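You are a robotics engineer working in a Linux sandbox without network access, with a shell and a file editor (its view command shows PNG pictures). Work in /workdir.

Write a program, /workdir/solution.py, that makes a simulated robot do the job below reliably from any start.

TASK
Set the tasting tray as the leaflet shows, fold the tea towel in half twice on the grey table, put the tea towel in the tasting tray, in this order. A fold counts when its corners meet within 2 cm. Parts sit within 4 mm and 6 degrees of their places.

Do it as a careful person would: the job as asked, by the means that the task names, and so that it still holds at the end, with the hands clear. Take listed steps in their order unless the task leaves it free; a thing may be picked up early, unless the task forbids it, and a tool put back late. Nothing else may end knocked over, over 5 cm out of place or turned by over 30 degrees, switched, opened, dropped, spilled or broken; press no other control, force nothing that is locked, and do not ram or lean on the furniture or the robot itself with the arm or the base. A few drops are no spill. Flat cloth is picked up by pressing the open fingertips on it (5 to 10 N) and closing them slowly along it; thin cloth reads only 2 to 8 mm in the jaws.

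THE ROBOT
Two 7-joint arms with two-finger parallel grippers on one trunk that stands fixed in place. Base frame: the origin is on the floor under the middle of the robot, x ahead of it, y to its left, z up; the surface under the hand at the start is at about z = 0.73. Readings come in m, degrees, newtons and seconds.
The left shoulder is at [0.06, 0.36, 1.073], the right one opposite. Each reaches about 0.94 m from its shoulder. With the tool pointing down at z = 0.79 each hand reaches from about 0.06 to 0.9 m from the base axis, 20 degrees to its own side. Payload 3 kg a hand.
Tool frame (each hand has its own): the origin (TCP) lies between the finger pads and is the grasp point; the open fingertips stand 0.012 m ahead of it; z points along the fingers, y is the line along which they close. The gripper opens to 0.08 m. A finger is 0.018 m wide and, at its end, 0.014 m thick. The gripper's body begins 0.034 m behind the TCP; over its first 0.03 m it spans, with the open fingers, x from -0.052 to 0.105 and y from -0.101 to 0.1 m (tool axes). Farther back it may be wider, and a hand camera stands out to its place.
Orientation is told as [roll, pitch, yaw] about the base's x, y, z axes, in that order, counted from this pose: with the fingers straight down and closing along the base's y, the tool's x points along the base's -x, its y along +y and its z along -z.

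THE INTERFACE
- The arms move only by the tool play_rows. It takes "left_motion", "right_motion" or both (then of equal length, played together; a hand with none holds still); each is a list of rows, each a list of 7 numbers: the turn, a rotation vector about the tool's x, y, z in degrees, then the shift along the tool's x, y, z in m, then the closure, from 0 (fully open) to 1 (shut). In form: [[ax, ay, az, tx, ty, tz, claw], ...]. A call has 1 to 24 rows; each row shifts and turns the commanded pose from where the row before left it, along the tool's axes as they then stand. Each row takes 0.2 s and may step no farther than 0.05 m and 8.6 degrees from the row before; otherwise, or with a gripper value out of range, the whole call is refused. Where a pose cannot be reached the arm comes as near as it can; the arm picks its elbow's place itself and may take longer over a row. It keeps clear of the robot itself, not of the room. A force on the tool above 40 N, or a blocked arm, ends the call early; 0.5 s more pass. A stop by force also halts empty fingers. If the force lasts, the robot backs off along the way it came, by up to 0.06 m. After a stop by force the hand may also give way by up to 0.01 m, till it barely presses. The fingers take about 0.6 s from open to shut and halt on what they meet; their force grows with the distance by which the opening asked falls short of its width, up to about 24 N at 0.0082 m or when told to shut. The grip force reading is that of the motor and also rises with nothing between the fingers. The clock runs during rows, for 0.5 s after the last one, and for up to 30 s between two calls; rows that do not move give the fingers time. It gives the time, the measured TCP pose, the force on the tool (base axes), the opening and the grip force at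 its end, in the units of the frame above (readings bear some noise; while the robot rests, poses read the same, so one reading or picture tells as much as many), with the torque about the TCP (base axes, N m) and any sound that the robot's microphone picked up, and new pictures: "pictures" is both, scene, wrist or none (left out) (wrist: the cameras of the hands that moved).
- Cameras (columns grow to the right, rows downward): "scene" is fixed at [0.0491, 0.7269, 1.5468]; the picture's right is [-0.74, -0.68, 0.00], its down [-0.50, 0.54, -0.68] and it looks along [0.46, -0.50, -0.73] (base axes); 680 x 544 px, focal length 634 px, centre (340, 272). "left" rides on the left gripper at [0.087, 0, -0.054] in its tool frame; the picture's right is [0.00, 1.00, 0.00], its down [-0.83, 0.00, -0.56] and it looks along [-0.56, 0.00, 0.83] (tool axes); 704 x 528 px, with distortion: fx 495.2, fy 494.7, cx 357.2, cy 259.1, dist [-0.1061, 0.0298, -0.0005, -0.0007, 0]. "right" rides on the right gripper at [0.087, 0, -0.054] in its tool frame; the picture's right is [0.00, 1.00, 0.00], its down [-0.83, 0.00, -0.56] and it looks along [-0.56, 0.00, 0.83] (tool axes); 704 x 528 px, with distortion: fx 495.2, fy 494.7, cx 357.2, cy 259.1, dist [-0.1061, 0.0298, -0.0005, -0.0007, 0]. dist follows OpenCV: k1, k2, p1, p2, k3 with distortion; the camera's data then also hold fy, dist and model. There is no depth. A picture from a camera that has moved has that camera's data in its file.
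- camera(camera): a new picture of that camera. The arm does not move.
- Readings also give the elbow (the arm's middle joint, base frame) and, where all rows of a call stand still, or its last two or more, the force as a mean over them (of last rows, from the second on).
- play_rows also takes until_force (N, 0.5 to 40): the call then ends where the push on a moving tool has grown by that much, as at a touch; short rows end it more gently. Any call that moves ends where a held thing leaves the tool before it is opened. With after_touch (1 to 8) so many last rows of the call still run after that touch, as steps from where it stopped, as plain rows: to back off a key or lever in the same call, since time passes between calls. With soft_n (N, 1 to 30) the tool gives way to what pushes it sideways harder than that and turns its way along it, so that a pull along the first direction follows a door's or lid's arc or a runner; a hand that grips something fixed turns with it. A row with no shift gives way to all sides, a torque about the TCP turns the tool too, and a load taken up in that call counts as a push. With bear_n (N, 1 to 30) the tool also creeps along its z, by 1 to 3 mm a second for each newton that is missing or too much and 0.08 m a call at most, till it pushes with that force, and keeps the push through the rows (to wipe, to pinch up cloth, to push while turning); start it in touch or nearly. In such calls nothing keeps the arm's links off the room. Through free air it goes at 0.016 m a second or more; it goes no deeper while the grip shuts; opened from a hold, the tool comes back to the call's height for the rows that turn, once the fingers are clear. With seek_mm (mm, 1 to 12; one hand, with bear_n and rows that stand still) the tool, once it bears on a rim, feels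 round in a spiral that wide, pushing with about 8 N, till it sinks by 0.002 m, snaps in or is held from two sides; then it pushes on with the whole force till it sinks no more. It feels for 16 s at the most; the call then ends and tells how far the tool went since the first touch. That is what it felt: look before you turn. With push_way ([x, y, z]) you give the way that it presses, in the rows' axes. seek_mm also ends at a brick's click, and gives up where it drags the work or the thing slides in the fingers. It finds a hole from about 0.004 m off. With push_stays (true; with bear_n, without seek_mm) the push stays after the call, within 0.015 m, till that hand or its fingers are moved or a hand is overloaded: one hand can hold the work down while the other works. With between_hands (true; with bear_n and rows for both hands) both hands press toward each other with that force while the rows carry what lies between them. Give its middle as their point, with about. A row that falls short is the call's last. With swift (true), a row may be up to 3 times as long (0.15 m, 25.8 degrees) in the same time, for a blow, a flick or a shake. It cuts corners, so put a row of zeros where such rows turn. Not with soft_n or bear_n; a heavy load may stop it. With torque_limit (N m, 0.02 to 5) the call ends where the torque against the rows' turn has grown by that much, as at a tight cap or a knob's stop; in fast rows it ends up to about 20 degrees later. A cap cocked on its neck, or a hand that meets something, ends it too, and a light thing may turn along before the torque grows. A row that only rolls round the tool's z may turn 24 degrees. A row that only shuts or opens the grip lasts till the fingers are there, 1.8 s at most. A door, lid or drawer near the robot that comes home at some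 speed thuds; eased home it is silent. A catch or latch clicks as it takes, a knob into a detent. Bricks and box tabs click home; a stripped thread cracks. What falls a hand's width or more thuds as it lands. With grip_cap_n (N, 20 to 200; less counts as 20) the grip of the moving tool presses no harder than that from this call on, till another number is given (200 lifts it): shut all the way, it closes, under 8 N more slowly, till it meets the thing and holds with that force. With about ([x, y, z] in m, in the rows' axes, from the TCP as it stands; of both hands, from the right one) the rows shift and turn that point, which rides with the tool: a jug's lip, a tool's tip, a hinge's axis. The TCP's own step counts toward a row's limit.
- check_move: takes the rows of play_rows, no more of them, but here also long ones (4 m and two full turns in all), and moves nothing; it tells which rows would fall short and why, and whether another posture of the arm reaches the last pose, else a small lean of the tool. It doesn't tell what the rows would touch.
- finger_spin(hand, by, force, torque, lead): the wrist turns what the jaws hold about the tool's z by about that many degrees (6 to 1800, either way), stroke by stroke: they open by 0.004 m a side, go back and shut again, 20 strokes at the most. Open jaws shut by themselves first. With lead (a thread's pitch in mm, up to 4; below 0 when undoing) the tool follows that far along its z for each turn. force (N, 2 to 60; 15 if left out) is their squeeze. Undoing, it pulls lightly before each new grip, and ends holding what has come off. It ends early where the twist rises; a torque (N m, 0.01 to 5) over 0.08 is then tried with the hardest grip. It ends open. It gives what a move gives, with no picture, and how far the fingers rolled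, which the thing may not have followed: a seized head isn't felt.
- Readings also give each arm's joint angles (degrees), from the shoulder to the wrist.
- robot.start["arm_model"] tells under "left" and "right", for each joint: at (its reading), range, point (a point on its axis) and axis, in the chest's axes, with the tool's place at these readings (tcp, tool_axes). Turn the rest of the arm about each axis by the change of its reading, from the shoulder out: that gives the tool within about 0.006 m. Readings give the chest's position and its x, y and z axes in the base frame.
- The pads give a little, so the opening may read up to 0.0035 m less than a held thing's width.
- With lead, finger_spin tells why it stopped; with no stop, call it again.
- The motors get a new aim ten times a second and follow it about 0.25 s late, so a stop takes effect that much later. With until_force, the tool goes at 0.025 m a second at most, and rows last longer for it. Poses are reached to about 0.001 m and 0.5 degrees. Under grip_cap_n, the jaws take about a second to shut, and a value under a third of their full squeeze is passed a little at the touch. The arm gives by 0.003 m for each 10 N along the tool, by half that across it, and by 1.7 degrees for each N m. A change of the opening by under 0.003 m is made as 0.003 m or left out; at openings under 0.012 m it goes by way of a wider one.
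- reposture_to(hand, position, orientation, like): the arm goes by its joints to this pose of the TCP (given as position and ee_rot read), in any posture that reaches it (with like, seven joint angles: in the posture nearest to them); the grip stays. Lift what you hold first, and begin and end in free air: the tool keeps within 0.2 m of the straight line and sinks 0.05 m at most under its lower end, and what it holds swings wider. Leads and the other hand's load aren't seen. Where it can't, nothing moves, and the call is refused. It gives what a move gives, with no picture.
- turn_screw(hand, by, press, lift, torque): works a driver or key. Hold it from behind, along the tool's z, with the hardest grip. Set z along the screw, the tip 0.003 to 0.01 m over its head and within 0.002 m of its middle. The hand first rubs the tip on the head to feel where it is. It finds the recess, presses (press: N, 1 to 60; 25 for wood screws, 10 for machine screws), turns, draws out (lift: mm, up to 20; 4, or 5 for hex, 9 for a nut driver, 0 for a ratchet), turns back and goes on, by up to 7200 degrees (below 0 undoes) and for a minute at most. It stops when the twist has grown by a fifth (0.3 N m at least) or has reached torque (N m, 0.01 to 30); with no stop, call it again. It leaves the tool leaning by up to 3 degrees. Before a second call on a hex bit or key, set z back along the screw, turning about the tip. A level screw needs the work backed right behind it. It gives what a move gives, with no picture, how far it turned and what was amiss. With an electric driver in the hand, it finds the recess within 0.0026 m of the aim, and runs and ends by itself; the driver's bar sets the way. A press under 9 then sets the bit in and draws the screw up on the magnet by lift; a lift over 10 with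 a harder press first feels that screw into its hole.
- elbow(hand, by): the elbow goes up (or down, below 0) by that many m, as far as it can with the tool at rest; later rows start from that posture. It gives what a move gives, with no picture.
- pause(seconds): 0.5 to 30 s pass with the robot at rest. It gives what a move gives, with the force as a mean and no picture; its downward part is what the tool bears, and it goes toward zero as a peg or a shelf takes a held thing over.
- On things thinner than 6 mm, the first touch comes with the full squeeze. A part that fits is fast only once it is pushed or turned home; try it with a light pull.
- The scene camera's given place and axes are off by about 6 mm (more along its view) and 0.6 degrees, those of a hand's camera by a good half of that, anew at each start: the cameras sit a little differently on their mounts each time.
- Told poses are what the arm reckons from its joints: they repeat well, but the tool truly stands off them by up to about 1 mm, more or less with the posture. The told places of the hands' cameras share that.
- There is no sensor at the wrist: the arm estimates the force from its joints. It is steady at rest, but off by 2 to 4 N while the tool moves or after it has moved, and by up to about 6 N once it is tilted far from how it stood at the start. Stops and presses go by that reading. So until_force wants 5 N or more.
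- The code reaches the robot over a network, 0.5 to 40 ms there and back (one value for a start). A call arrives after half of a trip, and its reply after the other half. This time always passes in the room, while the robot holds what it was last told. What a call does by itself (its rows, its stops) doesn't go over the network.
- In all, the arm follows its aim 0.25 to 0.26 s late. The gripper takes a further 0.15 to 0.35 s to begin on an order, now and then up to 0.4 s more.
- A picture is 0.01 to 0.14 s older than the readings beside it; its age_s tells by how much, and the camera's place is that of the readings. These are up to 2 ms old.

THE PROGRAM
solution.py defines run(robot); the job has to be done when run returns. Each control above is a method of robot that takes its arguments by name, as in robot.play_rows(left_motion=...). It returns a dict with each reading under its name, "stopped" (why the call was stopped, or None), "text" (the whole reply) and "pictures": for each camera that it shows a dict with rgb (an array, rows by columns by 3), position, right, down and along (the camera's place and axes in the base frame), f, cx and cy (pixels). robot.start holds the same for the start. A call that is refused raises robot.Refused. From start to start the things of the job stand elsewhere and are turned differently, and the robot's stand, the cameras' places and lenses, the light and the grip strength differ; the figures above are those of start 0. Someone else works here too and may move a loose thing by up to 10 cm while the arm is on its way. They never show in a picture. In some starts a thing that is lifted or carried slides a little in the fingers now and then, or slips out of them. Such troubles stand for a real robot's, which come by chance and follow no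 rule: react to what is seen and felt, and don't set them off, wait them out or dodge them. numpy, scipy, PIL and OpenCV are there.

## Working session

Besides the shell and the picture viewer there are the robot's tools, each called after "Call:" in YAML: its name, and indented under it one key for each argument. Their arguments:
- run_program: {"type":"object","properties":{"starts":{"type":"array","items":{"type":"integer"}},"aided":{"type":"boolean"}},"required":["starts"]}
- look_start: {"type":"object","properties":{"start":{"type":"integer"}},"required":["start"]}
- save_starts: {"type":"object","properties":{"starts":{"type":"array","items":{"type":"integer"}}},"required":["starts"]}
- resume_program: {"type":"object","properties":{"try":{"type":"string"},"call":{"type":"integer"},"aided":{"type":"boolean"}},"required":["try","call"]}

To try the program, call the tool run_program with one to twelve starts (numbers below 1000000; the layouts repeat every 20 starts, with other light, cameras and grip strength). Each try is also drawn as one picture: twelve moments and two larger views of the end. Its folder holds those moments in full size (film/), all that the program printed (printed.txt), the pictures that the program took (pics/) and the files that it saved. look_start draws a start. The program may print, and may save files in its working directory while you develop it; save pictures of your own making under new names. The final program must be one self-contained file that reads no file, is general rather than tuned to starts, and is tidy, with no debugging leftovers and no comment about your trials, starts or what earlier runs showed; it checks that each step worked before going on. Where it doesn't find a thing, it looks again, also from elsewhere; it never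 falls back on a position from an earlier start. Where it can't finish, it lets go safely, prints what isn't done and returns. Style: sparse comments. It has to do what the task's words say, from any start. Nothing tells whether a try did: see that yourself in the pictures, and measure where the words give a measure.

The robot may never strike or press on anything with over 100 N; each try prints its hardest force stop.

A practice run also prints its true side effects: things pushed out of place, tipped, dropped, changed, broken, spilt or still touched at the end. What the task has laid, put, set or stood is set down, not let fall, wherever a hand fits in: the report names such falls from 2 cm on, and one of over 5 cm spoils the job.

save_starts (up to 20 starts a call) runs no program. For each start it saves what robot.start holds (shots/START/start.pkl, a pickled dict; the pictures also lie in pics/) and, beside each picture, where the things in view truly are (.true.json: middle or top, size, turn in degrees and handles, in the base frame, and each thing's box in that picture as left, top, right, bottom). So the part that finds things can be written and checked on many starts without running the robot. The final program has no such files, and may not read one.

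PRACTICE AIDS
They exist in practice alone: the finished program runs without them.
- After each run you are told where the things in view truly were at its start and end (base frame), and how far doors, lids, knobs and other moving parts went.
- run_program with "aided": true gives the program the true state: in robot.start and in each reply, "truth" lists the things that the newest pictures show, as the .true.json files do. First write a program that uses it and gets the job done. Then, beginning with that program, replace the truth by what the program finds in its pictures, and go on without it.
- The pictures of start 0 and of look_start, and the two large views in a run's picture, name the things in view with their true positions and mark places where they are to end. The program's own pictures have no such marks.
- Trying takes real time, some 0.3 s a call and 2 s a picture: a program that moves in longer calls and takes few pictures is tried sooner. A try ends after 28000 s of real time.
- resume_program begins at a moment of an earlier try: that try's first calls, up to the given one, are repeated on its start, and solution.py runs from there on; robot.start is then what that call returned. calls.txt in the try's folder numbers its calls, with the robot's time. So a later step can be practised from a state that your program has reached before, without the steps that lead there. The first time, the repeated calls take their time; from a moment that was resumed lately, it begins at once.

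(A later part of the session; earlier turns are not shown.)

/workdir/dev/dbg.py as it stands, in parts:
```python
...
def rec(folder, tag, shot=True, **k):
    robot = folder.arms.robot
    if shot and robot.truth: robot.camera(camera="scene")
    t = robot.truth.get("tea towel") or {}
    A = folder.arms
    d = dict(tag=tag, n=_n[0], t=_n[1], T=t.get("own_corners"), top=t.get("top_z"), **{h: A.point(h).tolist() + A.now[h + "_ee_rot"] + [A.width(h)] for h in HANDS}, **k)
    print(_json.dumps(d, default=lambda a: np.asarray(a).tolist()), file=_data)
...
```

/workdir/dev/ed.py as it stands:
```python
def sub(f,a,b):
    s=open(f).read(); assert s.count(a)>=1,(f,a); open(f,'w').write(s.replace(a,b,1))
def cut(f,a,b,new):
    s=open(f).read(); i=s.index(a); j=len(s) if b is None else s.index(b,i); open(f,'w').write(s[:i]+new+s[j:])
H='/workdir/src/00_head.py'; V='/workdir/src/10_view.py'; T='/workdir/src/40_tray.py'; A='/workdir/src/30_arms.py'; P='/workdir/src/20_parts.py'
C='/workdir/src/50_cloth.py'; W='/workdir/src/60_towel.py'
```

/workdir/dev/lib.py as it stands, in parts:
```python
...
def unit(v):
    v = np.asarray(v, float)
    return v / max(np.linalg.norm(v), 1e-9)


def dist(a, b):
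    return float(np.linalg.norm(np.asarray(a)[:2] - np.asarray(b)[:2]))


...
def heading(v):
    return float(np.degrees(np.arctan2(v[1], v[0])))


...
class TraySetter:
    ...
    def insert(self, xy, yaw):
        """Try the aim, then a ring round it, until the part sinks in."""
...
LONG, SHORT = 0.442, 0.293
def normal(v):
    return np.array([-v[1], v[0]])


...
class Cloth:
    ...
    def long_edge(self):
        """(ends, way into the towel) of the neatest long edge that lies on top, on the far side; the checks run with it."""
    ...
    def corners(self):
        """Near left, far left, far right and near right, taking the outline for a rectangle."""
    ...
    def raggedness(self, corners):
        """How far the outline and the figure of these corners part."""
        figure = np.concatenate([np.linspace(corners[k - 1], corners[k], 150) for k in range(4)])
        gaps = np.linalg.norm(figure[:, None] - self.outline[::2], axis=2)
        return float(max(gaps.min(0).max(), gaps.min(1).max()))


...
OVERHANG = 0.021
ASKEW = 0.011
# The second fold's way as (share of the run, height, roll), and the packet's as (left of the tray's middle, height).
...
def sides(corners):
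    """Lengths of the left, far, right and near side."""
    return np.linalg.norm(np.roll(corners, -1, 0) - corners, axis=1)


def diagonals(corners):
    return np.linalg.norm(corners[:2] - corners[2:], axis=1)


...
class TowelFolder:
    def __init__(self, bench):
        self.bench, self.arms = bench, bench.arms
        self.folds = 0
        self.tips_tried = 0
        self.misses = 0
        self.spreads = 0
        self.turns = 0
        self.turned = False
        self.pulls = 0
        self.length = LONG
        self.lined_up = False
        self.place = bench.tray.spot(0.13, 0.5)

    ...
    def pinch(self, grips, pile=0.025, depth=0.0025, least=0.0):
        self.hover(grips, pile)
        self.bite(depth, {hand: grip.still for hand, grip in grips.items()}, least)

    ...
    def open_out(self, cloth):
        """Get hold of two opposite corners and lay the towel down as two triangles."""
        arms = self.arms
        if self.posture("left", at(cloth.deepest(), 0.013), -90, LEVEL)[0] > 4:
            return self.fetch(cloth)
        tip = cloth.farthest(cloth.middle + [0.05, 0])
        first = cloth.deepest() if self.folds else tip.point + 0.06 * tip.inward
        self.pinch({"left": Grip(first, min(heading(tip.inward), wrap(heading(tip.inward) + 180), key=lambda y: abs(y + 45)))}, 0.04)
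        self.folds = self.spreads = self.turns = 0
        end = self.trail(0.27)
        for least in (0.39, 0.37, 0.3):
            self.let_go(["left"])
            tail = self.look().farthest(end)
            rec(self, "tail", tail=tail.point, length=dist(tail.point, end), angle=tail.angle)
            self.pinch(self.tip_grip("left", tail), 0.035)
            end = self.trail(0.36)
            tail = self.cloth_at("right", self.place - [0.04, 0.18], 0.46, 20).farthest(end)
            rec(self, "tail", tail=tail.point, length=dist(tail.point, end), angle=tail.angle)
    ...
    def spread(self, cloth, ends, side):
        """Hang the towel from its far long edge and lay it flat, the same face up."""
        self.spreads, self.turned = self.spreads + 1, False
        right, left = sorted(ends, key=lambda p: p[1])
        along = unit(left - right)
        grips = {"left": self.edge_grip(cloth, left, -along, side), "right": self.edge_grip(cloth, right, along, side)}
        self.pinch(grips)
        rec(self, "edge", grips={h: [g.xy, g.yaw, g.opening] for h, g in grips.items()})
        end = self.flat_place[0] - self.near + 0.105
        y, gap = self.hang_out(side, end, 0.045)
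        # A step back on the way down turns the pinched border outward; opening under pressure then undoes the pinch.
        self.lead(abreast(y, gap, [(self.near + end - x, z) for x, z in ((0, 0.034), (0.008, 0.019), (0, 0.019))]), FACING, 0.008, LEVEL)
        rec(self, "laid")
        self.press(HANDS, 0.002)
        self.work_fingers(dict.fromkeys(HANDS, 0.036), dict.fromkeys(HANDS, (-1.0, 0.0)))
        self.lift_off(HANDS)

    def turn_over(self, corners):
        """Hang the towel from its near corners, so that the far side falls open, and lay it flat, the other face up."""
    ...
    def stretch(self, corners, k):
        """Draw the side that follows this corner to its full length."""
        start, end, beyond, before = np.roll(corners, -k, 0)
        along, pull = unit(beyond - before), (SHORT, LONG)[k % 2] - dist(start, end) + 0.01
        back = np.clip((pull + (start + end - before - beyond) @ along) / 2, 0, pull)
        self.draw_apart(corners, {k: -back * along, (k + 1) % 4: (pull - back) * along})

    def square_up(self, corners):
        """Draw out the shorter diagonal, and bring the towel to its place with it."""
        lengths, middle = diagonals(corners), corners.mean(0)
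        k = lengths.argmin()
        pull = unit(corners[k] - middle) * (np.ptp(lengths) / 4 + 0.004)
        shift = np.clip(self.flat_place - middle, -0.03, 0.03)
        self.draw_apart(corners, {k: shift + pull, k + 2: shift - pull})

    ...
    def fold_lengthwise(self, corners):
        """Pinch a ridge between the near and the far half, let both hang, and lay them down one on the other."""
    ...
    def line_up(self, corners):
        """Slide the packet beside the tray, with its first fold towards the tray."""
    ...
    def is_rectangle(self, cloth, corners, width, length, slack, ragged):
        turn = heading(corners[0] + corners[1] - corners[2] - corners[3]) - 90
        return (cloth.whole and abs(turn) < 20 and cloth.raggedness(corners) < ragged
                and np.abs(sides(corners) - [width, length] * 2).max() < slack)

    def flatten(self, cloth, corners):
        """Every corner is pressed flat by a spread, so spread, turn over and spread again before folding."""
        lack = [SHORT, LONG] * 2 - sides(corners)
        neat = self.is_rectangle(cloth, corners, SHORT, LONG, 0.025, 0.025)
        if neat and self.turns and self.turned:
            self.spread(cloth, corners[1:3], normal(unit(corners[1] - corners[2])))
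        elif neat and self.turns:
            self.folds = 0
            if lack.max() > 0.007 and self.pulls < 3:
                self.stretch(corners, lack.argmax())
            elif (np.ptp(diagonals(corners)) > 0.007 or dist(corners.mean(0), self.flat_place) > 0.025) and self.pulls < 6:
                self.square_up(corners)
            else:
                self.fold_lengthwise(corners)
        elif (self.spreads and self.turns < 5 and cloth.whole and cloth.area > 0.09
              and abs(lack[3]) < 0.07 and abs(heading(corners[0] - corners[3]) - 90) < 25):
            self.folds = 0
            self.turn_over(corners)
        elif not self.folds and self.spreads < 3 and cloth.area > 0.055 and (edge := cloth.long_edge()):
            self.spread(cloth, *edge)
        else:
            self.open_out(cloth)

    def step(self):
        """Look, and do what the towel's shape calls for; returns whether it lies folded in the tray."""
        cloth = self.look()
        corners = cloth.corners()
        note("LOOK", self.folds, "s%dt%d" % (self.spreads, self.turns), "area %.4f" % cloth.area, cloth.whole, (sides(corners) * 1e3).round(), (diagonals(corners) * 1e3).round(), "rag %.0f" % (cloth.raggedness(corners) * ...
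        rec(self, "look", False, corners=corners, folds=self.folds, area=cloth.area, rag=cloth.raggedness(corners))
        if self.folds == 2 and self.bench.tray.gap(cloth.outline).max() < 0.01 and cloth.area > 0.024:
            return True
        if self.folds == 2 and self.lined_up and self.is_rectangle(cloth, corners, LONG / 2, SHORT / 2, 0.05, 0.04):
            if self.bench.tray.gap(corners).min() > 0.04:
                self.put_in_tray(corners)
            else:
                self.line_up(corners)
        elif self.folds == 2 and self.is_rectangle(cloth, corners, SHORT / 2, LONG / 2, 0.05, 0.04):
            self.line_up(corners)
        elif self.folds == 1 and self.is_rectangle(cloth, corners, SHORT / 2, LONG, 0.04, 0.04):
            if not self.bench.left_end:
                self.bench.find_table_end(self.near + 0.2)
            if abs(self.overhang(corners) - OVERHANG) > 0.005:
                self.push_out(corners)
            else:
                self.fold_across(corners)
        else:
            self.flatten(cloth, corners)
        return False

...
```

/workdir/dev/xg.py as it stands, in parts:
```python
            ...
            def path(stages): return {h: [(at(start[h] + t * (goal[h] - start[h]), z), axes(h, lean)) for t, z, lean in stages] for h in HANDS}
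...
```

```bash
cd /workdir && cat src/30_arms.py; cat runs/151_start*/log.txt | cut -c1-220; cut -c1-260 runs/151_start*/trace.txt | sed -n 36,56p
```

```text
# ---------------------------------------------------------------- the arms

def hand_points(width):
    """The hand with its camera, in the tool's axes."""
    tip = block((-0.009, 0.009), (width / 2, width / 2 + 0.014), (-0.005, 0.012))
    root = block((-0.012, 0.012), (width / 2 + 0.008, width / 2 + 0.026), (-0.034, -0.014))
    return np.r_[tip, root, tip * [1, -1, 1], root * [1, -1, 1],
                 block((-0.026, 0.026), (-0.103, 0.103), (-0.034, -0.034)),
                 block((-0.03, 0.03), (-0.103, 0.103), (-0.11, -0.07), 0.04),
                 block((-0.053, -0.026), (-0.019, 0.019), (-0.08, -0.043), 0.013),
                 block((0.072, 0.112), (-0.016, 0.016), (-0.08, -0.044), 0.014),
                 block((0.03, 0.07), (0, 0), (-0.07, -0.07), 0.02),
                 block((-0.05, 0.05), (-0.05, 0.05), (-0.26, -0.11), 0.05)]


def strain(hand, point, axes):
    """0 where the arm stands easily, over 1 where it cannot stand."""
    reach = point - 0.207 * axes[:, 2] - SHOULDER[hand]
    outward = unit(reach - axes[:, 2] * (reach @ axes[:, 2]))
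    span = np.linalg.norm(reach - 0.088 * outward)
    twist = np.degrees(np.arctan2(np.cross(-axes[:, 0], outward) @ axes[:, 2], -axes[:, 0] @ outward))
    inward = twist if hand == "right" else -twist
    return max(0.0, (0.29 - span) / 0.075, (span - 0.64) / 0.07, (-inward - 85) / 28, (inward - 120) / 50)


def own_yaw(hand, yaw):
    """This yaw, counted within the range of the hand's last joint."""
    middle = 50 if hand == "right" else -50
    return middle + wrap(yaw - middle)


def between(a, b, t):
    turn = Rotation.from_matrix(a[1].T @ b[1]).as_rotvec()
    return a[0] + (b[0] - a[0]) * t, a[1] @ Rotation.from_rotvec(turn * t).as_matrix()


class Arms:
    def __init__(self, robot):
        self.robot, self.now = robot, robot.start
        self.opening = {h: 0.08 if self.width(h) > 0.07 else 0.0 for h in HANDS}
        self.mount = {h: np.zeros(6) for h in HANDS}
        self.lens = {h: np.linalg.inv(frame(*self.pose(h))) @ camera_frame(self.now["pictures"][h]) for h in HANDS}

    def point(self, hand):
        return np.array(self.now[hand + "_position"], float)

    def axes(self, hand):
        roll, pitch, yaw = self.now[hand + "_ee_rot"]
        return tool(yaw, pitch, roll)

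    def pose(self, hand):
        return self.point(hand), self.axes(hand)

    def width(self, hand):
        return self.now[hand + "_gripper_width"]

    def force(self, hand):
        return np.array(self.now[hand + "_contact_force"], float)

    def look(self, hand):
        picture = self.robot.camera(camera=hand)["pictures"][hand]
        return View(picture, self.lens[hand], self.width(hand), self.mount[hand])

    def play(self, rows, **options):
        """Play rows for each hand; returns why they stopped early, if they did."""
        for k in range(0, len(next(iter(rows.values()))), 24):
            motions = {hand + "_motion": some[k:k + 24] for hand, some in rows.items()}
            try:
                self.now = self.robot.play_rows(pictures="none", **motions, **options)
            except self.robot.Refused as refusal:
                raise Trouble(f"a move was refused ({refusal})") from refusal
            if self.now["stopped"]:
                return self.now["stopped"]
        return None

    def follow(self, paths, step=0.04, **options):
        """Lead each hand through its (point, axes) poses, in step with the other."""
        last = {hand: self.pose(hand) for hand in paths}
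        rows = {hand: [] for hand in paths}
        for goals in zip(*paths.values()):
            legs = {hand: (last[hand], (np.asarray(p, float), axes)) for hand, (p, axes) in zip(paths, goals)}
            count = int(np.ceil(max(max(np.linalg.norm(b[0] - a[0]) / step, 1e-3,
                                        np.degrees(Rotation.from_matrix(a[1].T @ b[1]).magnitude()) / 8)
                                    for a, b in legs.values())))
            for hand, leg in legs.items():
                for k in range(count):
                    (p, axes), (q, turned) = between(*leg, k / count), between(*leg, (k + 1) / count)
                    turn = Rotation.from_matrix(axes.T @ turned).as_rotvec(degrees=True)
                    rows[hand].append([*turn.tolist(), *((q - p) @ axes).tolist(), 1 - self.opening[hand] / 0.08])
                last[hand] = leg[1]
        return self.play(rows, **options)

    def move(self, hand, point, axes=None, step=0.04, **options):
        return self.follow({hand: [(point, self.axes(hand) if axes is None else axes)]}, step, **options)

    def shift(self, hands, by, step=0.04, **options):
        return self.follow({h: [(self.point(h) + by, self.axes(h))] for h in hands}, step, **options)

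    def settle(self, hand, point, axes, step=0.02):
        for _ in range(3):
            stopped = self.move(hand, point, axes, step)
            if stopped or np.linalg.norm(self.point(hand) - point) < 0.0007:
                return stopped
        return None

    def grip(self, hands, opening, rows=1):
        return self.grip_each(dict.fromkeys(hands, opening), rows)

    def grip_each(self, openings, rows=1, still=None):
        """Set each hand's opening; the finger on the side that its still points to keeps its place."""
        steps = {}
        for hand, opening in openings.items():
            side = np.sign(np.dot(still[hand], self.axes(hand)[:2, 1])) if still else 0
            widths = np.linspace(min(self.width(hand), 0.08), opening, rows + 1)
            # Rows with a shift, however slight, do not wait for the fingers, which then move evenly.
            steps[hand] = [[0.0, 0.0, 0.0, 0.0, float((a - b) / 2 * side), 5e-5 * (-1) ** k * (rows > 1), float(np.clip(1 - b / 0.08, 0, 1))]
                           for k, (a, b) in enumerate(zip(widths, widths[1:]))]
            self.opening[hand] = opening
        return self.play(steps)

    def wait(self, seconds):
        self.now = self.robot.pause(seconds=seconds)

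    def untangle(self, hand):
        """Near its limits an arm swings the elbow out and keeps it there; bring it back in free air."""
        joints = self.now[hand + "_joint angles"]
        if abs(joints[2]) > 60 or abs(joints[0]) > 90:
            try:
                self.now = self.robot.reposture_to(hand=hand, position=PARK[hand].tolist(), orientation=[0, 0, 0],
                                                   like=[0, -20, 0, 140, 0, 60, 0])
            except self.robot.Refused:
                pass


class Bench:
    """What is known of the table, and how to move over it."""

    def __init__(self, robot):
        self.arms = Arms(robot)
        self.tray = None
        self.near_edge = None
        self.left_end = None
        self.leaflet = None
        self.loose = {}
        self.seated = []

    def foot_of(self, part):
        return at(self.tray.pocket(part.pocket), part.seat) if part in self.seated else self.loose.get(part)

    def leaflet_x(self, y):
        return self.leaflet[0] + self.leaflet[1] * y

    def room(self, points, without=()):
        """The least gap between these points and the things on the table."""
        height, gaps = points[:, 2] - TABLE, [np.ones(len(points))]
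        for part in LEAFLET_ORDER:
            foot = self.foot_of(part)
            if foot is not None and part not in without:
                gaps.append(np.maximum(np.linalg.norm(points[:, :2] - foot[:2], axis=1) - part.radius,
                                       points[:, 2] - foot[2] - part.height))
        if self.tray and "tray" not in without:
            local = self.tray.local(points)
            hollow = np.minimum(([0.13, 0.097] - np.abs(local - [0.184, 0])).min(1), height - FLOOR)
            gaps.append(np.max([self.tray.gap(points), height - np.where(local[:, 0] > 0.04, WALL, DECK), hollow], axis=0))
        if self.leaflet and self.tray:
            before = (self.leaflet_x(points[:, 1]) + 0.5 * height - points[:, 0]) * 0.89 - 0.004
            gaps.append(np.max([before, height - 0.27, 0.11 - self.tray.local(points)[:, 1]], axis=0))
        return float(np.min(gaps))

    def travel(self, hand, point, axes, load=None, without=(), margin=0.012, step=0.04, slack=0.012, again=True):
        """Go up, across and down, as low as clears everything; it ends higher if there is no room."""
        arms = self.arms
        body = hand_points(max(arms.width(hand), arms.opening[hand]))
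        body = body if load is None else np.r_[body, load]
        point = np.array(point, float)
        while self.room(body @ axes.T + point, without) < min(margin, 0.008) and point[2] < 1.12:
            point[2] += 0.004
        start, goal = arms.pose(hand), (point, axes)
        detours = [0.0] if load is None or dist(start[0], point) < 0.1 else [0.0, 0.05, 0.1]
        sideways = np.cross(UP, unit((point - start[0]) * [1, 1, 0])) * np.sign(start[0][1] - point[1])
        yaws = [own_yaw(hand, heading(r[:, 1]) - 90) for r in (start[1], axes)]

        def route(level, detour):
            a, b = ((np.r_[p[:2], max(p[2], level)], r) for p, r in (start, goal))
            if np.ptp(yaws) > 165:
                return [a, ((a[0] + b[0]) / 2, tool(np.mean(yaws))), b]
            return [a] + [(p + detour * sideways, r) for p, r in (between(a, b, t) for t in (0.3, 0.8)) if detour] + [b]

        def clear(poses):
            for a, b in zip(poses, poses[1:]):
                turn = np.degrees(Rotation.from_matrix(a[1].T @ b[1]).magnitude())
                for t in np.linspace(0, 1, int(max(dist(a[0], b[0]) / 0.012, turn / 6)) + 2):
                    p, r = between(a, b, t)
                    if self.room(body @ r.T + p, without) <= margin:
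                        return False
            return True

        routes = (route(level, d) for level in np.arange(min(start[0][2], point[2]), 1.12, 0.01) for d in detours)
        path = next(filter(clear, routes), route(1.12, 0.0))
        path = ([path[0]] * 2 if path[0][0][2] > start[0][2] + 0.002 else []) + path[1:]
        path += [path[-1], goal] if path[-1][0][2] > point[2] + 0.002 else []
        stopped = arms.follow({hand: path}, step)
        if again and not stopped and load is None and np.linalg.norm(arms.point(hand) - point) > slack:
            self.step_aside(hand)
            return self.travel(hand, point, axes, load, without, margin, step, slack, False)
        if stopped or np.linalg.norm(arms.point(hand) - point) > slack:
            raise Trouble(f"the {hand} hand did not arrive ({stopped})")

    def step_aside(self, hand):
        """Away from the other arm, as far as there is room."""
        point, axes = self.arms.pose(hand)
        body = hand_points(0.08) @ axes.T + point
        for shift in (0.15, 0.1, 0.05):
            shift = np.r_[shift * OUTWARD[hand], 0]
            if min(self.room(body + t * shift) for t in np.linspace(0.1, 1, 10)) > 0.012:
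                self.arms.shift([hand], shift)
                break

    def park(self, hand):
        self.travel(hand, PARK[hand], tool())
        self.arms.untangle(hand)

    def viewpoint(self, hand, target, distance, yaw=0.0, pitch=30.0):
        """A pose with the target in the middle of the hand's picture."""
        def cost(pose, change):
            tight = ramp(self.room(hand_points(0.08) @ pose[1].T + pose[0]), 0.03, 0.0)
            return change + 3 * strain(hand, *pose) ** 2 + 9 * tight

        options = []
        for turn in (0, -20, 20):
            for lean in range(-15, 56, 5):
                axes = tool(yaw + turn, lean)
                pose = (target - axes @ (LENS + distance * LENS_AXIS), axes)
                options.append((cost(pose, abs(lean - pitch) / 30 + abs(turn) / 30), pose))
        return min(options, key=lambda o: o[0])[1]

    def look_at(self, hand, target, distance, yaw=0.0, pitch=30.0):
        self.arms.opening[hand] = 0.08
        self.travel(hand, *self.viewpoint(hand, target, distance, yaw, pitch), margin=0.025, step=0.048, slack=0.07)
        return self.arms.look(hand)

    def find_tray(self):
        places = [(0.5, -0.33), (0.42, -0.42), (0.62, -0.3), (0.4, -0.15), (0.6, -0.55), (0.55, 0.0), (0.45, -0.65)]
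        for xy in ([self.tray.row] if self.tray else []) + places:
            view = self.look_at("right", at(xy), 0.48)
            score, tray = spot_tray(view, Grid.around(xy, 0.36, 0.001), self.seated)
            note("tray", round(score, 2), tray)
            if score > 0.5:
                self.tray = tray
                return view
        raise Trouble("the tray was not found")

    def note_borders(self, view):
        low = self.tray.spot(0, 0.12) - [0.22, 0]
        edge, leaflet = spot_borders(view, Grid(low, low + [0.7, 0.55], 0.001))
        self.near_edge, self.leaflet = edge or self.near_edge, leaflet or self.leaflet

    def find_table_end(self, x):
        for left, distance in ((0.8, 0.4), (0.7, 0.5), (0.95, 0.5), (0.55, 0.5)):
            xy = np.array([x, self.tray.row[1] + left])
            self.left_end = spot_table_end(self.look_at("left", at(xy), distance), Grid(xy - [0.16, 0.25], xy + [0.2, 0.25], 0.001))
            note("table end", self.left_end, self.tray.row[1] + .855)
            if self.left_end:
                return
        raise Trouble("the table's end was not found")

    def calibrate(self, hand, views, marks_in, layout, slack):
        """Fit the camera's offset on its mount; marks_in(view) gives the points of the layout that a view shows."""
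        mount = self.arms.mount[hand]
        counts = {}
        for depth in (0.0, -0.005, 0.005, -0.01, 0.01):
            mount[:] = [0, 0, depth, 0, 0, 0]
            counts[depth] = sum(len(marks_in(view)) for view in views)
            if counts[depth] >= 2.5 * len(views):
                break
        mount[2] = max(counts, key=counts.get)
        for _ in range(2):
            marks = [marks_in(view) for view in views]
            if sum(len(m) > 1 for m in marks) < len(views) - 1:
                return False
            fitted, misfit = fit_mount(list(zip(views, marks)), mount, layout, slack)
            note("mount", hand, np.round(fitted * 1e3, 1), round(misfit, 2), [len(m) for m in marks], counts)
            if misfit > 1.5:
                return False
            mount[:] = fitted
        return True

    def calibrate_right(self):
        """On the tray's pockets."""
        for _ in range(3):
            views = [self.find_tray()]
            views += [self.look_at("right", at(self.tray.row, DECK), distance, yaw, 15)
                      for yaw, distance in ((75, 0.24), (-75, 0.24), (0, 0.2))]
            layout = {k: at(self.tray.pocket(k), DECK) for k in range(3)}
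            if self.calibrate("right", views, lambda view: fit_pockets(view, self.tray)[1], layout, 0.05):
                self.tray = fit_pockets(views[-1], self.tray)[0] or self.tray
                return
        raise Trouble("the views of the tray do not agree")

    def calibrate_left(self):
        """On the loose parts, whose places the right hand's camera has given."""
        self.park("right")
        known = {part: foot + UP * part.face[0][0] for part, foot in self.loose.items()}
        target = np.mean(sorted(known.values(), key=lambda p: dist(p, SHOULDER["left"]))[:3], axis=0)
        views = [self.look_at("left", target, distance, yaw, 15) for yaw, distance in ((0, 0.42), (-100, 0.27), (-30, 0.25))]

        def marks_in(view):
            feet = {part: fit_part(view, part, foot) for part, foot in self.loose.items() if view.sees(known[part])}
            return {part: foot + UP * part.face[0][0] for part, foot in feet.items()
                    if foot is not None and dist(foot, known[part]) < 0.025}

        self.calibrate("left", views, marks_in, known, 0.002)
        self.park("left")


   2    0 #2 mount left [ 0.1 -1.5 -3.2 -4.3  0.7  1.7]
   2    0 #2 mount right [  1.3  -6.1   0.  -13.   -2.7   3.5]
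   5  106 #7 tray 0.86 Tray(row=array([ 0.458, -0.315]), yaw=0.0)
   9  108 #9   parts {'cup lid': (0.87, [0.644, -0.127]), 'sand timer': (0.91, [0.584, 0.015]), 'caddy': (0.93, [0.578, -0.042]), 'caddy lid': (0.95, [0.668, 0.021])}
  13  112 #11   parts {'cup lid': (0.89, [0.643, -0.126]), 'sand timer': (0.82, [0.584, 0.017]), 'caddy': (0.91, [0.577, -0.041]), 'caddy lid': (0.9, [0.672, 0.023])}
  16  116 #13   parts {'cup lid': (0.9, [0.642, -0.124]), 'sand timer': (0.9, [0.582, 0.019]), 'caddy': (0.85, [0.575, -0.041]), 'caddy lid': (0.95, [0.665, 0.024])}
  20  121 #15   parts {'cup lid': (0.9, [0.641, -0.126]), 'sand timer': (0.9, [0.583, 0.016]), 'caddy': (0.9, [0.576, -0.042]), 'caddy lid': (0.94, [0.668, 0.021])}
  46  139 #29   guesses [(0.46, array([788., 190., 768.]), 129), (0.45, array([777., 183., 779.]), 129), (0.45, array([488., -11., 755.]), 78), (0.37, array([493.,  -9., 755.]), 76), (0.32, array([546., 284., 769.]), 112
  62  165 #37   tipped 0.56 [485. -11. 756.] 78 97 {'name': 'infuser basket', 'centre': [0.485, -0.013, 0.756], 'size': [0.059, 0.058, 0.055], 'yaw': -163.0, 'tilt': 78, 'foot_top_z': [0.71, 0.802]}
  64  165 #37   stand up 0.86 right 57 0.84 -262 -20 [ 0.458 -0.115  0.73 ]
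  71  181 #46   grip 0.0578 [16.3  1.8 50.8]
  75  187 #49 TROUBLE the right hand did not arrive (stopped in row 15 (right hand): the held thing left the tool; the commanded pose is now the measured one)
  79  192 #54 tray 0.88 Tray(row=array([ 0.45742405, -0.31499749]), yaw=-0.5)
  80  194 #56 RESULT {'name': 'infuser basket', 'centre': [0.443, -0.099, 0.757], 'size': [0.059, 0.058, 0.055], 'yaw': 173.0, 'tilt': 0, 'foot_top_z': [0.73, 0.785]}
#36 164.7 play_rows R[11 [65.   4.1 21.4] c0.00] p[ 0.4805 -0.0515  0.8923] r[ 0.1  0.1 80.1] f[-0.5  1.2  0.7] w0.0800 g0 {} 
#37 164.7 camera {'camera': 'right'} 
#38 171.8 play_rows L[1 [ 0.3 -0.1 -0.3] c0.00] p[0.4201 0.4497 1.0999] r[0.2 0.2 0.2] f[-0.1 -1.2  0.4] w0.0800 g0 {} 
#39 173.9 play_rows R[8 [-114.6    4.     1.6] c0.10] p[0.4799 0.0557 0.8401] r[ 10.4  56.6 106.9] f[-1.3 -0.8  1.2] w0.0720 g0 {} 
#40 175.0 play_rows R[3 [-42.5  -3.4  31.9] c0.10] p[0.477  0.0522 0.7865] r[ 10.5  56.9 107.3] f[-0.9  1.2  1.9] w0.0720 g0 {} 
#41 177.5 play_rows R[10 [ 0.8 -1.4 45.1] c0.10] p[0.4824 0.0141 0.7626] r[ 11.2  56.6 107.9] f[-3.2 -0.1  0.1] w0.0720 g0 {'until_force': 12} 
#42 178.2 play_rows R[1 [-0.1  0.7 -0.1] c0.10] p[0.4806 0.0141 0.7632] r[ 11.2  56.6 107.9] f[-2.8  0.5  0.8] w0.0720 g0 {} 
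#43 178.9 play_rows R[1 [-0.2 -1.1  0.3] c0.10] p[0.4818 0.0146 0.7619] r[  9.9  56.6 106.8] f[-2.8  0.4  1.3] w0.0720 g0 {} 
#44 179.6 play_rows R[1 [ 0.9  0.3 -0. ] c0.10] p[0.4813 0.0133 0.7633] r[ 10.9  56.6 107.7] f[-4.1 -0.3  0.1] w0.0720 g0 {} 
#45 181.2 play_rows R[1 [0. 0. 0.] c1.00] p[0.4815 0.0137 0.7634] r[ 10.7  56.6 107.5] f[-4.   0.1  0. ] w0.0578 g20 {} 
#46 181.2 camera {'camera': 'right'} 
#47 182.6 play_rows R[4 [ 20.9   2.6 -13.5] c1.00] p[0.4815 0.0136 0.7882] r[ 10.7  56.5 107.5] f[-2.4 -0.4 -1.3] w0.0578 g20 {} 
#48 183.5 play_rows R[2 [12.5  1.5 -8.1] c1.00] p[0.4815 0.0136 0.8031] r[ 10.7  56.6 107.5] f[-2.7 -0.3  1. ] w0.0578 g20 {} 
#49 187.0 play_rows R[22 [ 88.6 -57.4  72.5] c1.00] p[ 0.4625 -0.078   0.8199] r[-16.7  -0.5  12.6] f[-1.2  2.   0.9] w0.0340 g0 {} stopped in row 15 (right hand): the held thing left the tool; the commanded pose is now the measured one
#50 188.3 play_rows R[1 [0. 0. 0.] c0.43] p[ 0.4626 -0.0784  0.8199] r[-16.7  -0.4  12.6] f[-1.7  1.6  1.4] w0.0462 g0 {} 
#51 189.6 play_rows R[4 [ -0.6 -23.  -76.6] c0.43] p[ 0.4614 -0.0781  0.8995] r[-16.7  -0.4  12.6] f[-2.5  1.6 -0.5] w0.0462 g0 {} 
#52 190.3 play_rows L[1 [ 0.1 -0.   0.1] c0.00] p[0.4199 0.4499 1.1002] r[0.2 0.2 0.2] f[0.8 0.8 0.3] w0.0800 g0 {} 
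#53 192.3 play_rows R[7 [  62.2 -266.4 -170.2] c0.00] p[ 0.4729 -0.3146  1.1198] r[ 0.3 29.9  0.1] f[ 0.8 -0.3  0.4] w0.0800 g0 {} 
#54 192.3 camera {'camera': 'right'} 
#55 194.5 play_rows R[5 [-65.4 198.6 -55.5] c0.00] p[ 0.5563 -0.1163  1.1382] r[-0.4 24.9 -0.3] f[-0.7  0.   1.3] w0.0800 g0 {} 
#56 194.5 camera {'camera': 'right'} 
```

```bash
cd /workdir && cat > dev/fold2.py <<'E'
import json,glob,numpy as np,re
for f in sorted(glob.glob('runs/*/data.txt')):
    if int(f[5:8])<126: continue
    L=[json.loads(l) for l in open(f)]
    looks=[d for d in L if d['tag']=='look' and d.get('T') and 'folds' in d and 'rag' in d]
    for i in range(len(looks)-1):
        a,b=looks[i],looks[i+1]
        if a['folds']==1 and b['folds']==2:
            c=np.array(b['corners'])*1e3; T=np.array(b['T'])*1e3-[0,0,730]
            s=np.linalg.norm(np.roll(c,-1,0)-c,axis=1)
            S=[round(max(np.linalg.norm(np.array(p)-q) for p in d['T'] for q in d['T'])*1e3) for d in looks[i+1:i+4] if d['folds']==2]
            rel=T.copy(); rel[:,:2]-=c[3]
            print(f[5:-9].ljust(12),s.round().astype(int),'rag %2.0f'%(b['rag']*1e3),'%.4f'%b['area'],S,rel.round().astype(int).tolist())
E
python3 dev/fold2.py
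```

```text
132_start17  [154 225 153 225] rag  7 0.0337 [8, 9, 20] [[1, 4, 7], [5, 7, 6], [8, 3, 4], [4, 5, 1]]
138_start21  [155 222 148 221] rag  7 0.0333 [17, 17, 22] [[2, -3, 4], [-1, 2, 1], [-1, 5, 18], [3, -1, 6]]
138_start22  [151 221 148 219] rag  4 0.0332 [20, 14, 21] [[3, -2, 1], [10, 0, 3], [20, 2, 5], [6, 7, 19]]
138_start36  [153 222 147 226] rag  6 0.0334 [10, 9, 13] [[2, 6, 3], [-1, 5, 1], [0, 2, 10], [3, 4, 7]]
141_start23  [153 226 146 224] rag  7 0.0339 [51, 51, 203] [[0, 5, 3], [-2, 3, 1], [9, 7, 5], [36, 36, 6]]
141_start24  [153 225 157 219] rag  5 0.0342 [13, 14, 18] [[10, -3, 1], [15, 2, 3], [5, 1, 6], [2, 3, 6]]
144_start25  [152 225 155 220] rag  5 0.0344 [15, 15, 18] [[0, 0, 10], [2, 4, 17], [9, 1, 5], [12, 2, 6]]
144_start30  [154 222 157 222] rag  6 0.0343 [18, 18, 22] [[9, 0, 1], [13, 4, 5], [5, 1, 6], [6, 5, 18]]
144_start32  [154 227 150 227] rag  9 0.0343 [13, 13, 24] [[5, 9, 2], [1, 11, 1], [0, 2, 11], [1, 6, 9]]
144_start34  [154 226 159 220] rag  6 0.0344 [19, 19, 18] [[12, -2, 1], [15, 1, 5], [7, 3, 7], [8, 5, 18]]
147_start37  [152 226 156 223] rag  9 0.0346 [11, 13, 11] [[2, 0, 5], [-1, 4, 8], [7, 0, 1], [9, 5, 3]]
147_start39  [156 227 165 216] rag  7 0.0347 [27, 27, 35] [[18, -3, 1], [30, 12, 10], [11, -1, 3], [4, 7, 16]]
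147_start40  [155 225 157 225] rag  6 0.0344 [15, 14, 11] [[-3, 7, 8], [6, 7, 8], [10, 0, 6], [9, 2, 1]]
147_start42  [153 228 161 224] rag  8 0.0350 [24, 25, 12] [[18, 1, 11], [26, 15, 5], [4, 5, 9], [7, 4, 9]]
```

```bash
cd /workdir && ./lg 141 | sed -n '/start23/,/start24/p' | tail -12; for r in 138 144; do ./lg $r | grep -B3 -m100 -E "==|LOOK 1" | grep -E "==|LOOK 0" | cut -c1-170; done
```

```text
 538 #354 LOOK 0 0.1276 [280 447 294 433] [527 524] rag 7 T[[389,-75,10],[682,-81,1],[658,362,1],[401,342,25]] S513/513
 580 #377 LOOK 1 0.0661 [147 447 150 442] [468 470] rag 5 T[[428,-11,11],[424,-13,1],[420,432,6],[431,410,28]] S445/445
 598 #387 LOOK 1 0.0656 [146 445 148 440] [466 466] rag 7 T[[426,114,11],[421,112,1],[419,557,-4],[430,539,27]] S445/445
 608 #393 TROUBLE the towel was not carried through (None)
 617 #399 LOOK 1 0.0657 [147 445 149 441] [466 468] rag 8 T[[426,114,11],[421,112,1],[419,557,-4],[430,539,27]] S445/445
 638 #410 LOOK 2 0.0339 [153 226 146 224] [273 267] rag 7 T[[423,114,3],[421,112,1],[432,116,5],[459,145,6]] S51/50
 663 #421 LOOK 2 0.0340 [222 154 226 147] [266 274] rag 6 T[[519,-6,3],[517,-4,1],[522,-15,4],[550,-43,5]] S51/51
 693 #438 LOOK 2 0.0367 [ 47 293 133 341] [319 332] rag 50 T[[577,-46,11],[580,-39,2],[550,-240,7],[567,-225,7]] S203/203
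 730 #453 LOOK 2 0.0207 [140 130 138 127] [178 200] rag 37 T[[518,146,1],[533,129,1],[499,154,8],[505,156,2]] S43/42
 819 #497   span 0.371 0.454 [0.0073, 0.002]
0
== runs/141_start24
== runs/138_start21
 599 #381 LOOK 0 0.1238 [269 429 291 444] [521 516] rag 10 T[[342,-175,4],[635,-172,1],[637,240,17],[361,270,1]] S520/520
 635 #400 LOOK 0 0.1278 [294 443 292 439] [526 533] rag 6 T[[342,-175,4],[635,-171,1],[636,264,11],[345,268,1]] S528/528
== runs/138_start22
 605 #377 LOOK 0 0.1258 [288 445 280 441] [534 518] rag 20 T[[666,-179,12],[394,-170,1],[403,269,20],[684,256,1]] S520/519
 628 #390 LOOK 0 0.1282 [289 443 292 441] [535 524] rag 9 T[[660,-183,15],[380,-168,2],[402,270,20],[685,253,1]] S521/521
 652 #403 LOOK 0 0.1291 [292 446 294 445] [536 530] rag 11 T[[661,-186,15],[380,-173,2],[405,268,20],[691,252,1]] S527/527
== runs/138_start26
 655 #412 LOOK 0 0.1192 [266 446 287 438] [527 515] rag 17 T[[451,-156,14],[735,-161,1],[702,274,1],[469,285,1]] S519/519
 683 #425 LOOK 0 0.1188 [268 444 286 438] [524 517] rag 18 T[[451,-155,14],[736,-160,1],[706,274,1],[472,285,1]] S517/517
== runs/138_start29
 689 #422 LOOK 0 0.0730 [239 225 265 502] [414 425] rag 57 T[[329,-78,13],[539,77,1],[310,430,9],[519,282,14]] S508/508
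== runs/138_start31
 644 #424 LOOK 0 0.0411 [ 63 385 132 405] [433 372] rag 51 T[[516,26,1],[485,-14,21],[481,390,1],[445,148,18]] S405/404
== runs/138_start36
 511 #367 LOOK 0 0.1281 [290 435 284 441] [525 522] rag 6 T[[503,-142,1],[786,-130,1],[779,305,1],[489,301,1]] S525/525
 533 #380 LOOK 0 0.1285 [291 435 292 442] [526 527] rag 5 T[[495,-142,1],[786,-133,1],[779,305,1],[489,301,1]] S530/530
 557 #393 LOOK 0 0.1301 [290 448 290 440] [531 529] rag 4 T[[495,-142,1],[785,-141,1],[782,306,1],[492,302,1]] S532/532
== runs/144_start25
 624 #401 LOOK 0 s2t1 0.1252 [288 444 282 441] [528 525] rag 9 T[[451,362,4],[735,347,6],[719,-95,1],[439,-81,1]] S530/530
 648 #415 LOOK 0 s2t1 0.1273 [288 445 298 440] [534 527] rag 9 T[[451,362,4],[735,347,6],[726,-93,1],[435,-82,1]] S532/532
 672 #429 LOOK 0 s2t1 0.1292 [293 448 297 439] [532 533] rag 6 T[[449,363,4],[738,352,7],[724,-92,1],[432,-80,1]] S532/532
== runs/144_start28
== runs/144_start30
 608 #385 LOOK 0 s1t1 0.1291 [297 440 290 445] [533 529] rag 8 T[[676,-129,14],[392,-140,6],[371,304,5],[661,307,14]] S530/530
 657 #415 LOOK 0 s2t1 0.1291 [296 441 293 446] [534 531] rag 10 T[[681,-128,4],[389,-126,7],[390,319,6],[681,309,8]] S533/533
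== runs/144_start32
 785 #490 LOOK 0 s2t1 0.1292 [291 435 290 445] [521 534] rag 9 T[[446,-87,7],[737,-77,1],[738,355,1],[448,354,1]] S530/530
 810 #504 LOOK 0 s2t1 0.1303 [295 443 290 446] [531 533] rag 7 T[[444,-80,7],[734,-77,1],[734,363,1],[441,361,1]] S530/529
== runs/144_start34
 537 #373 LOOK 0 s2t1 0.1305 [296 442 293 448] [538 529] rag 9 T[[685,-183,1],[392,-182,4],[392,263,5],[685,251,6]] S534/534
 561 #387 LOOK 0 s2t1 0.1323 [296 448 296 448] [538 537] rag 7 T[[683,-191,1],[388,-188,4],[391,258,5],[686,251,7]] S536/536
== runs/144_start51
```

```bash
cd /workdir && cat > /tmp/e.py <<'E'
import sys; sys.path.insert(0,'dev')
from ed import *
sub(W,'''        self.spreads, self.turned = self.spreads + 1, False
        right, left''','''        right, left''')
sub(W,'''        self.pinch(grips)
        rec(self, "edge",''','''        self.pinch(grips)
        self.spreads, self.turned = self.spreads + 1, False
        rec(self, "edge",''')
sub(W,'''        self.pulls = 0
        self.length''','''        self.pulls = 0
        self.refolds = 0
        self.length''')
sub(W,'''        self.folds = self.spreads = self.turns = 0
''','''        self.refolds += self.folds > 0
        self.folds = self.spreads = self.turns = 0
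''')
cut(W,'    def flatten(self','    def step(self','''    def layers_meet(self, corners):
        """Layers that do not meet make the outline too wide or too long."""
        most = (SHORT / 2 + 0.008, LONG + 0.015) if self.folds == 1 else (SHORT / 2 + 0.0135, LONG / 2 + 0.01)
        return self.refolds > 1 or (sides(corners) < most * 2).all()

    def flatten(self, cloth, corners):
        """Every corner is pressed flat by a spread, so spread, turn over and spread again before folding."""
        lack = [SHORT, LONG] * 2 - sides(corners)
        neat = self.turns and self.is_rectangle(cloth, corners, SHORT, LONG, 0.025, 0.025)
        smooth = max(cloth.raggedness(corners), lack.max() - 0.003) < 0.0085 + 0.004 * max(0, self.turns - 2)
        if cloth.area > 0.09:
            self.folds = 0
        if neat and self.turned and self.misses < 3:
            self.spread(cloth, corners[1:3], normal(unit(corners[1] - corners[2])))
        elif neat and lack.max() > 0.007 and self.pulls < 3:
            self.stretch(corners, lack.argmax())
        elif neat and smooth:
            if (np.ptp(diagonals(corners)) > 0.007 or dist(corners.mean(0), self.flat_place) > 0.025) and self.pulls < 6:
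                self.square_up(corners)
            else:
                self.fold_lengthwise(corners)
        elif (self.spreads and self.turns < 5 and self.misses < 5 and cloth.whole and cloth.area > 0.09
              and abs(lack[3]) < 0.07 and abs(heading(corners[0] - corners[3]) - 90) < 25):
            self.turn_over(corners)
        elif not self.folds and self.spreads < 3 and self.misses < 3 and cloth.area > 0.055 and (edge := cloth.long_edge()):
            self.spread(cloth, *edge)
        else:
            self.open_out(cloth)

''')
sub(W,'''        elif self.folds == 2 and self.is_rectangle(cloth, corners, SHORT / 2, LONG / 2, 0.05, 0.04):
            self.line_up(corners)
        elif self.folds == 1 and self.is_rectangle(cloth, corners, SHORT / 2, LONG, 0.04, 0.04):''','''        elif (self.folds == 2 and self.is_rectangle(cloth, corners, SHORT / 2, LONG / 2, 0.05, 0.04)
              and (self.lined_up or self.layers_meet(corners))):
            self.line_up(corners)
        elif self.folds == 1 and self.is_rectangle(cloth, corners, SHORT / 2, LONG, 0.04, 0.04) and self.layers_meet(corners):''')
sub(W,'ASKEW = 0.011','ASKEW = 0.01')
E
python3 /tmp/e.py; grep -n "note(\|rec(\|spy\|truth\|TRUE" src/*.py | grep -v -E ":\s+(note|rec)\(" ; cat src/10_view.py
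```

```text
# ---------------------------------------------------------------- pictures

def sample(image, uv):
    shape = uv.shape[:-1]
    flat = uv.reshape(-1, 2).astype(np.float32)
    grid = np.pad(flat, ((0, -len(flat) % 1024), (0, 0))).reshape(-1, 1024, 2)
    out = cv2.remap(image, grid, None, cv2.INTER_LINEAR, borderMode=cv2.BORDER_REPLICATE)
    return out.reshape(-1, *image.shape[2:])[:len(flat)].reshape(shape + image.shape[2:])


def camera_frame(picture):
    axes = np.array([picture["right"], picture["down"], picture["along"]], float).T
    return frame(np.array(picture["position"], float), Rotation.from_matrix(axes).as_matrix())


class View:
    """A hand camera's picture. `lens` is the camera's told frame on the tool; `mount` corrects it (shift, turn)."""

    def __init__(self, picture, lens, width, mount):
        told = camera_frame(picture)
        self.hand = told @ np.linalg.inv(lens)
        self.told_place, self.told_axes, self.mount = told[:3, 3], told[:3, :3], mount
        self.rgb = picture["rgb"].astype(np.float32)
        self.focal = np.array([picture["f"], picture.get("fy", picture["f"])])
        self.centre = np.array([picture["cx"], picture["cy"]])
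        self.warp = np.array(picture.get("dist", np.zeros(5)), float)
        self.log = np.log(cv2.GaussianBlur(self.rgb, (0, 0), 0.8) + 8)
        self.free = np.zeros(self.rgb.shape[:2], np.float32)
        self.free[2:-2, 2:-2] = 1
        for side in (-1, 1):
            pad = block((-0.012, 0.012), (width / 2 - 0.003, width / 2 + 0.018), (-0.008, 0.015), 1)
            root = block((-0.014, 0.014), (width / 2 + 0.004, width / 2 + 0.03), (-0.02, -0.012), 1)
            corners = self.project(carried(self.hand, np.r_[pad, root] * [1, side, 1]), True)
            cv2.fillConvexPoly(self.free, cv2.convexHull(corners.astype(np.int32)), 0)

    def pose(self, mount=None):
        mount = self.mount if mount is None else mount
        return (self.told_place + self.told_axes @ mount[:3],
                self.told_axes @ Rotation.from_rotvec(mount[3:]).as_matrix())

    @property
    def place(self):
        return self.pose()[0]

    def project(self, points, far_off=False):
        place, axes = self.pose()
        q = (points - place) @ axes
        depth = np.maximum(q[..., 2], 1e-4)
        x, y = q[..., 0] / depth, q[..., 1] / depth
        r2 = x * x + y * y
        k1, k2, p1, p2, k3 = self.warp
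        gain = 1 + r2 * (k1 + r2 * (k2 + r2 * k3))
        uv = np.stack([x * gain + 2 * p1 * x * y + p2 * (r2 + 2 * x * x),
                       y * gain + p1 * (r2 + 2 * y * y) + 2 * p2 * x * y], -1) * self.focal + self.centre
        return np.clip(uv, -2e3, 3e3) if far_off else np.where(r2[..., None] < 2, uv, -50.0)

    def sees(self, points):
        return sample(self.free, self.project(points)) > 0.99

    def rays(self, uv):
        matrix = np.array([[self.focal[0], 0, self.centre[0]], [0, self.focal[1], self.centre[1]], [0, 0, 1]])
        flat = cv2.undistortPoints(np.asarray(uv, float).reshape(-1, 1, 2), matrix, self.warp).reshape(-1, 2)
        return np.c_[flat, np.ones(len(flat))] @ self.pose()[1].T

    def chart(self, grid, height=0.0):
        """The picture laid on a level plane, and where it is valid."""
        points = grid.points(height)
        uv = self.project(points)
        fineness = grid.cell * self.focal[0] / np.linalg.norm(points.mean((0, 1)) - self.place)
        return sample(cv2.GaussianBlur(self.rgb, (0, 0), max(0.5, 0.4 * fineness)), uv), sample(self.free, uv) > 0.99


class Grid:
    """A level raster; rows run along x and columns along y."""

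    def __init__(self, low, high, cell):
        self.low, self.cell = np.array(low[:2], float), cell
        self.shape = tuple(int(n) + 1 for n in (np.array(high[:2]) - self.low) / cell)

    @classmethod
    def around(cls, middle, reach, cell):
        return cls(np.array(middle[:2]) - reach, np.array(middle[:2]) + reach, cell)

    def points(self, height=0.0):
        xy = self.xy(np.moveaxis(np.indices(self.shape), 0, -1))
        return np.dstack([xy, np.full(self.shape, TABLE + height)])

    def xy(self, index):
        return self.low + np.asarray(index) * self.cell

    def index(self, xy):
        return (np.asarray(xy)[..., :2] - self.low) / self.cell

    def read(self, image, xy):
        return sample(image.astype(np.float32), self.index(xy)[..., ::-1])


def blur(image, sigma):
    return cv2.GaussianBlur(image.astype(np.float32), (0, 0), sigma)


def disc(radius):
    return cv2.getStructuringElement(cv2.MORPH_ELLIPSE, (2 * radius + 1,) * 2)


def slopes(image):
    return cv2.Sobel(image, -1, 0, 1, scale=0.125), cv2.Sobel(image, -1, 1, 0, scale=0.125)


def edge_field(log, valid, spread):
    """Edge direction as a doubled angle, of length near 1 on a clear edge."""
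    a, b = slopes(log)
    aa, bb, ab = (blur(v.sum(2), spread) for v in (a * a, b * b, a * b))
    floor = 2.5 * np.median((aa + bb)[valid]) + 3e-4 if valid.any() else 1.0
    gain = cv2.erode(valid.astype(np.float32), np.ones((5, 5))) / (aa + bb + floor)
    return ((aa - bb) * gain).astype(np.float32), (2 * ab * gain).astype(np.float32)


def hues(rgb):
    """Red against green and blue against green, as log ratios."""
    log = np.log(rgb + 4)
    return log[..., 0] - log[..., 1], log[..., 2] - log[..., 1]


def ring_score(field, radii, cell):
    """For each cell, the share of these circles round it that runs along edges."""
    size = int(max(radii) / cell) + 3
    i, j = np.mgrid[-size:size + 1, -size:size + 1]
    r, angle = np.hypot(i, j), 2 * np.arctan2(j, i)
    band = sum(np.exp(-0.5 * ((r - radius / cell) / 0.6) ** 2) for radius in radii)
    band /= band.sum()
    return sum(cv2.filter2D(f, -1, (band * k).astype(np.float32), borderType=cv2.BORDER_CONSTANT)
               for f, k in zip(field, (np.cos(angle), np.sin(angle))))


def ring_mean(image, inner, outer, cell):
    size = int(outer / cell) + 1
    r = np.hypot(*np.mgrid[-size:size + 1, -size:size + 1]) * cell
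    band = ((r >= inner) & (r <= outer)).astype(np.float32)
    return cv2.filter2D(image.astype(np.float32), -1, band / band.sum())


def peaks(score, apart, count):
    score, found = score.copy(), []
    for _ in range(count):
        i, j = np.unravel_index(score.argmax(), score.shape)
        found.append((float(score[i, j]), (i, j)))
        cv2.circle(score, (int(j), int(i)), int(apart), -1, -1)
    return found
```

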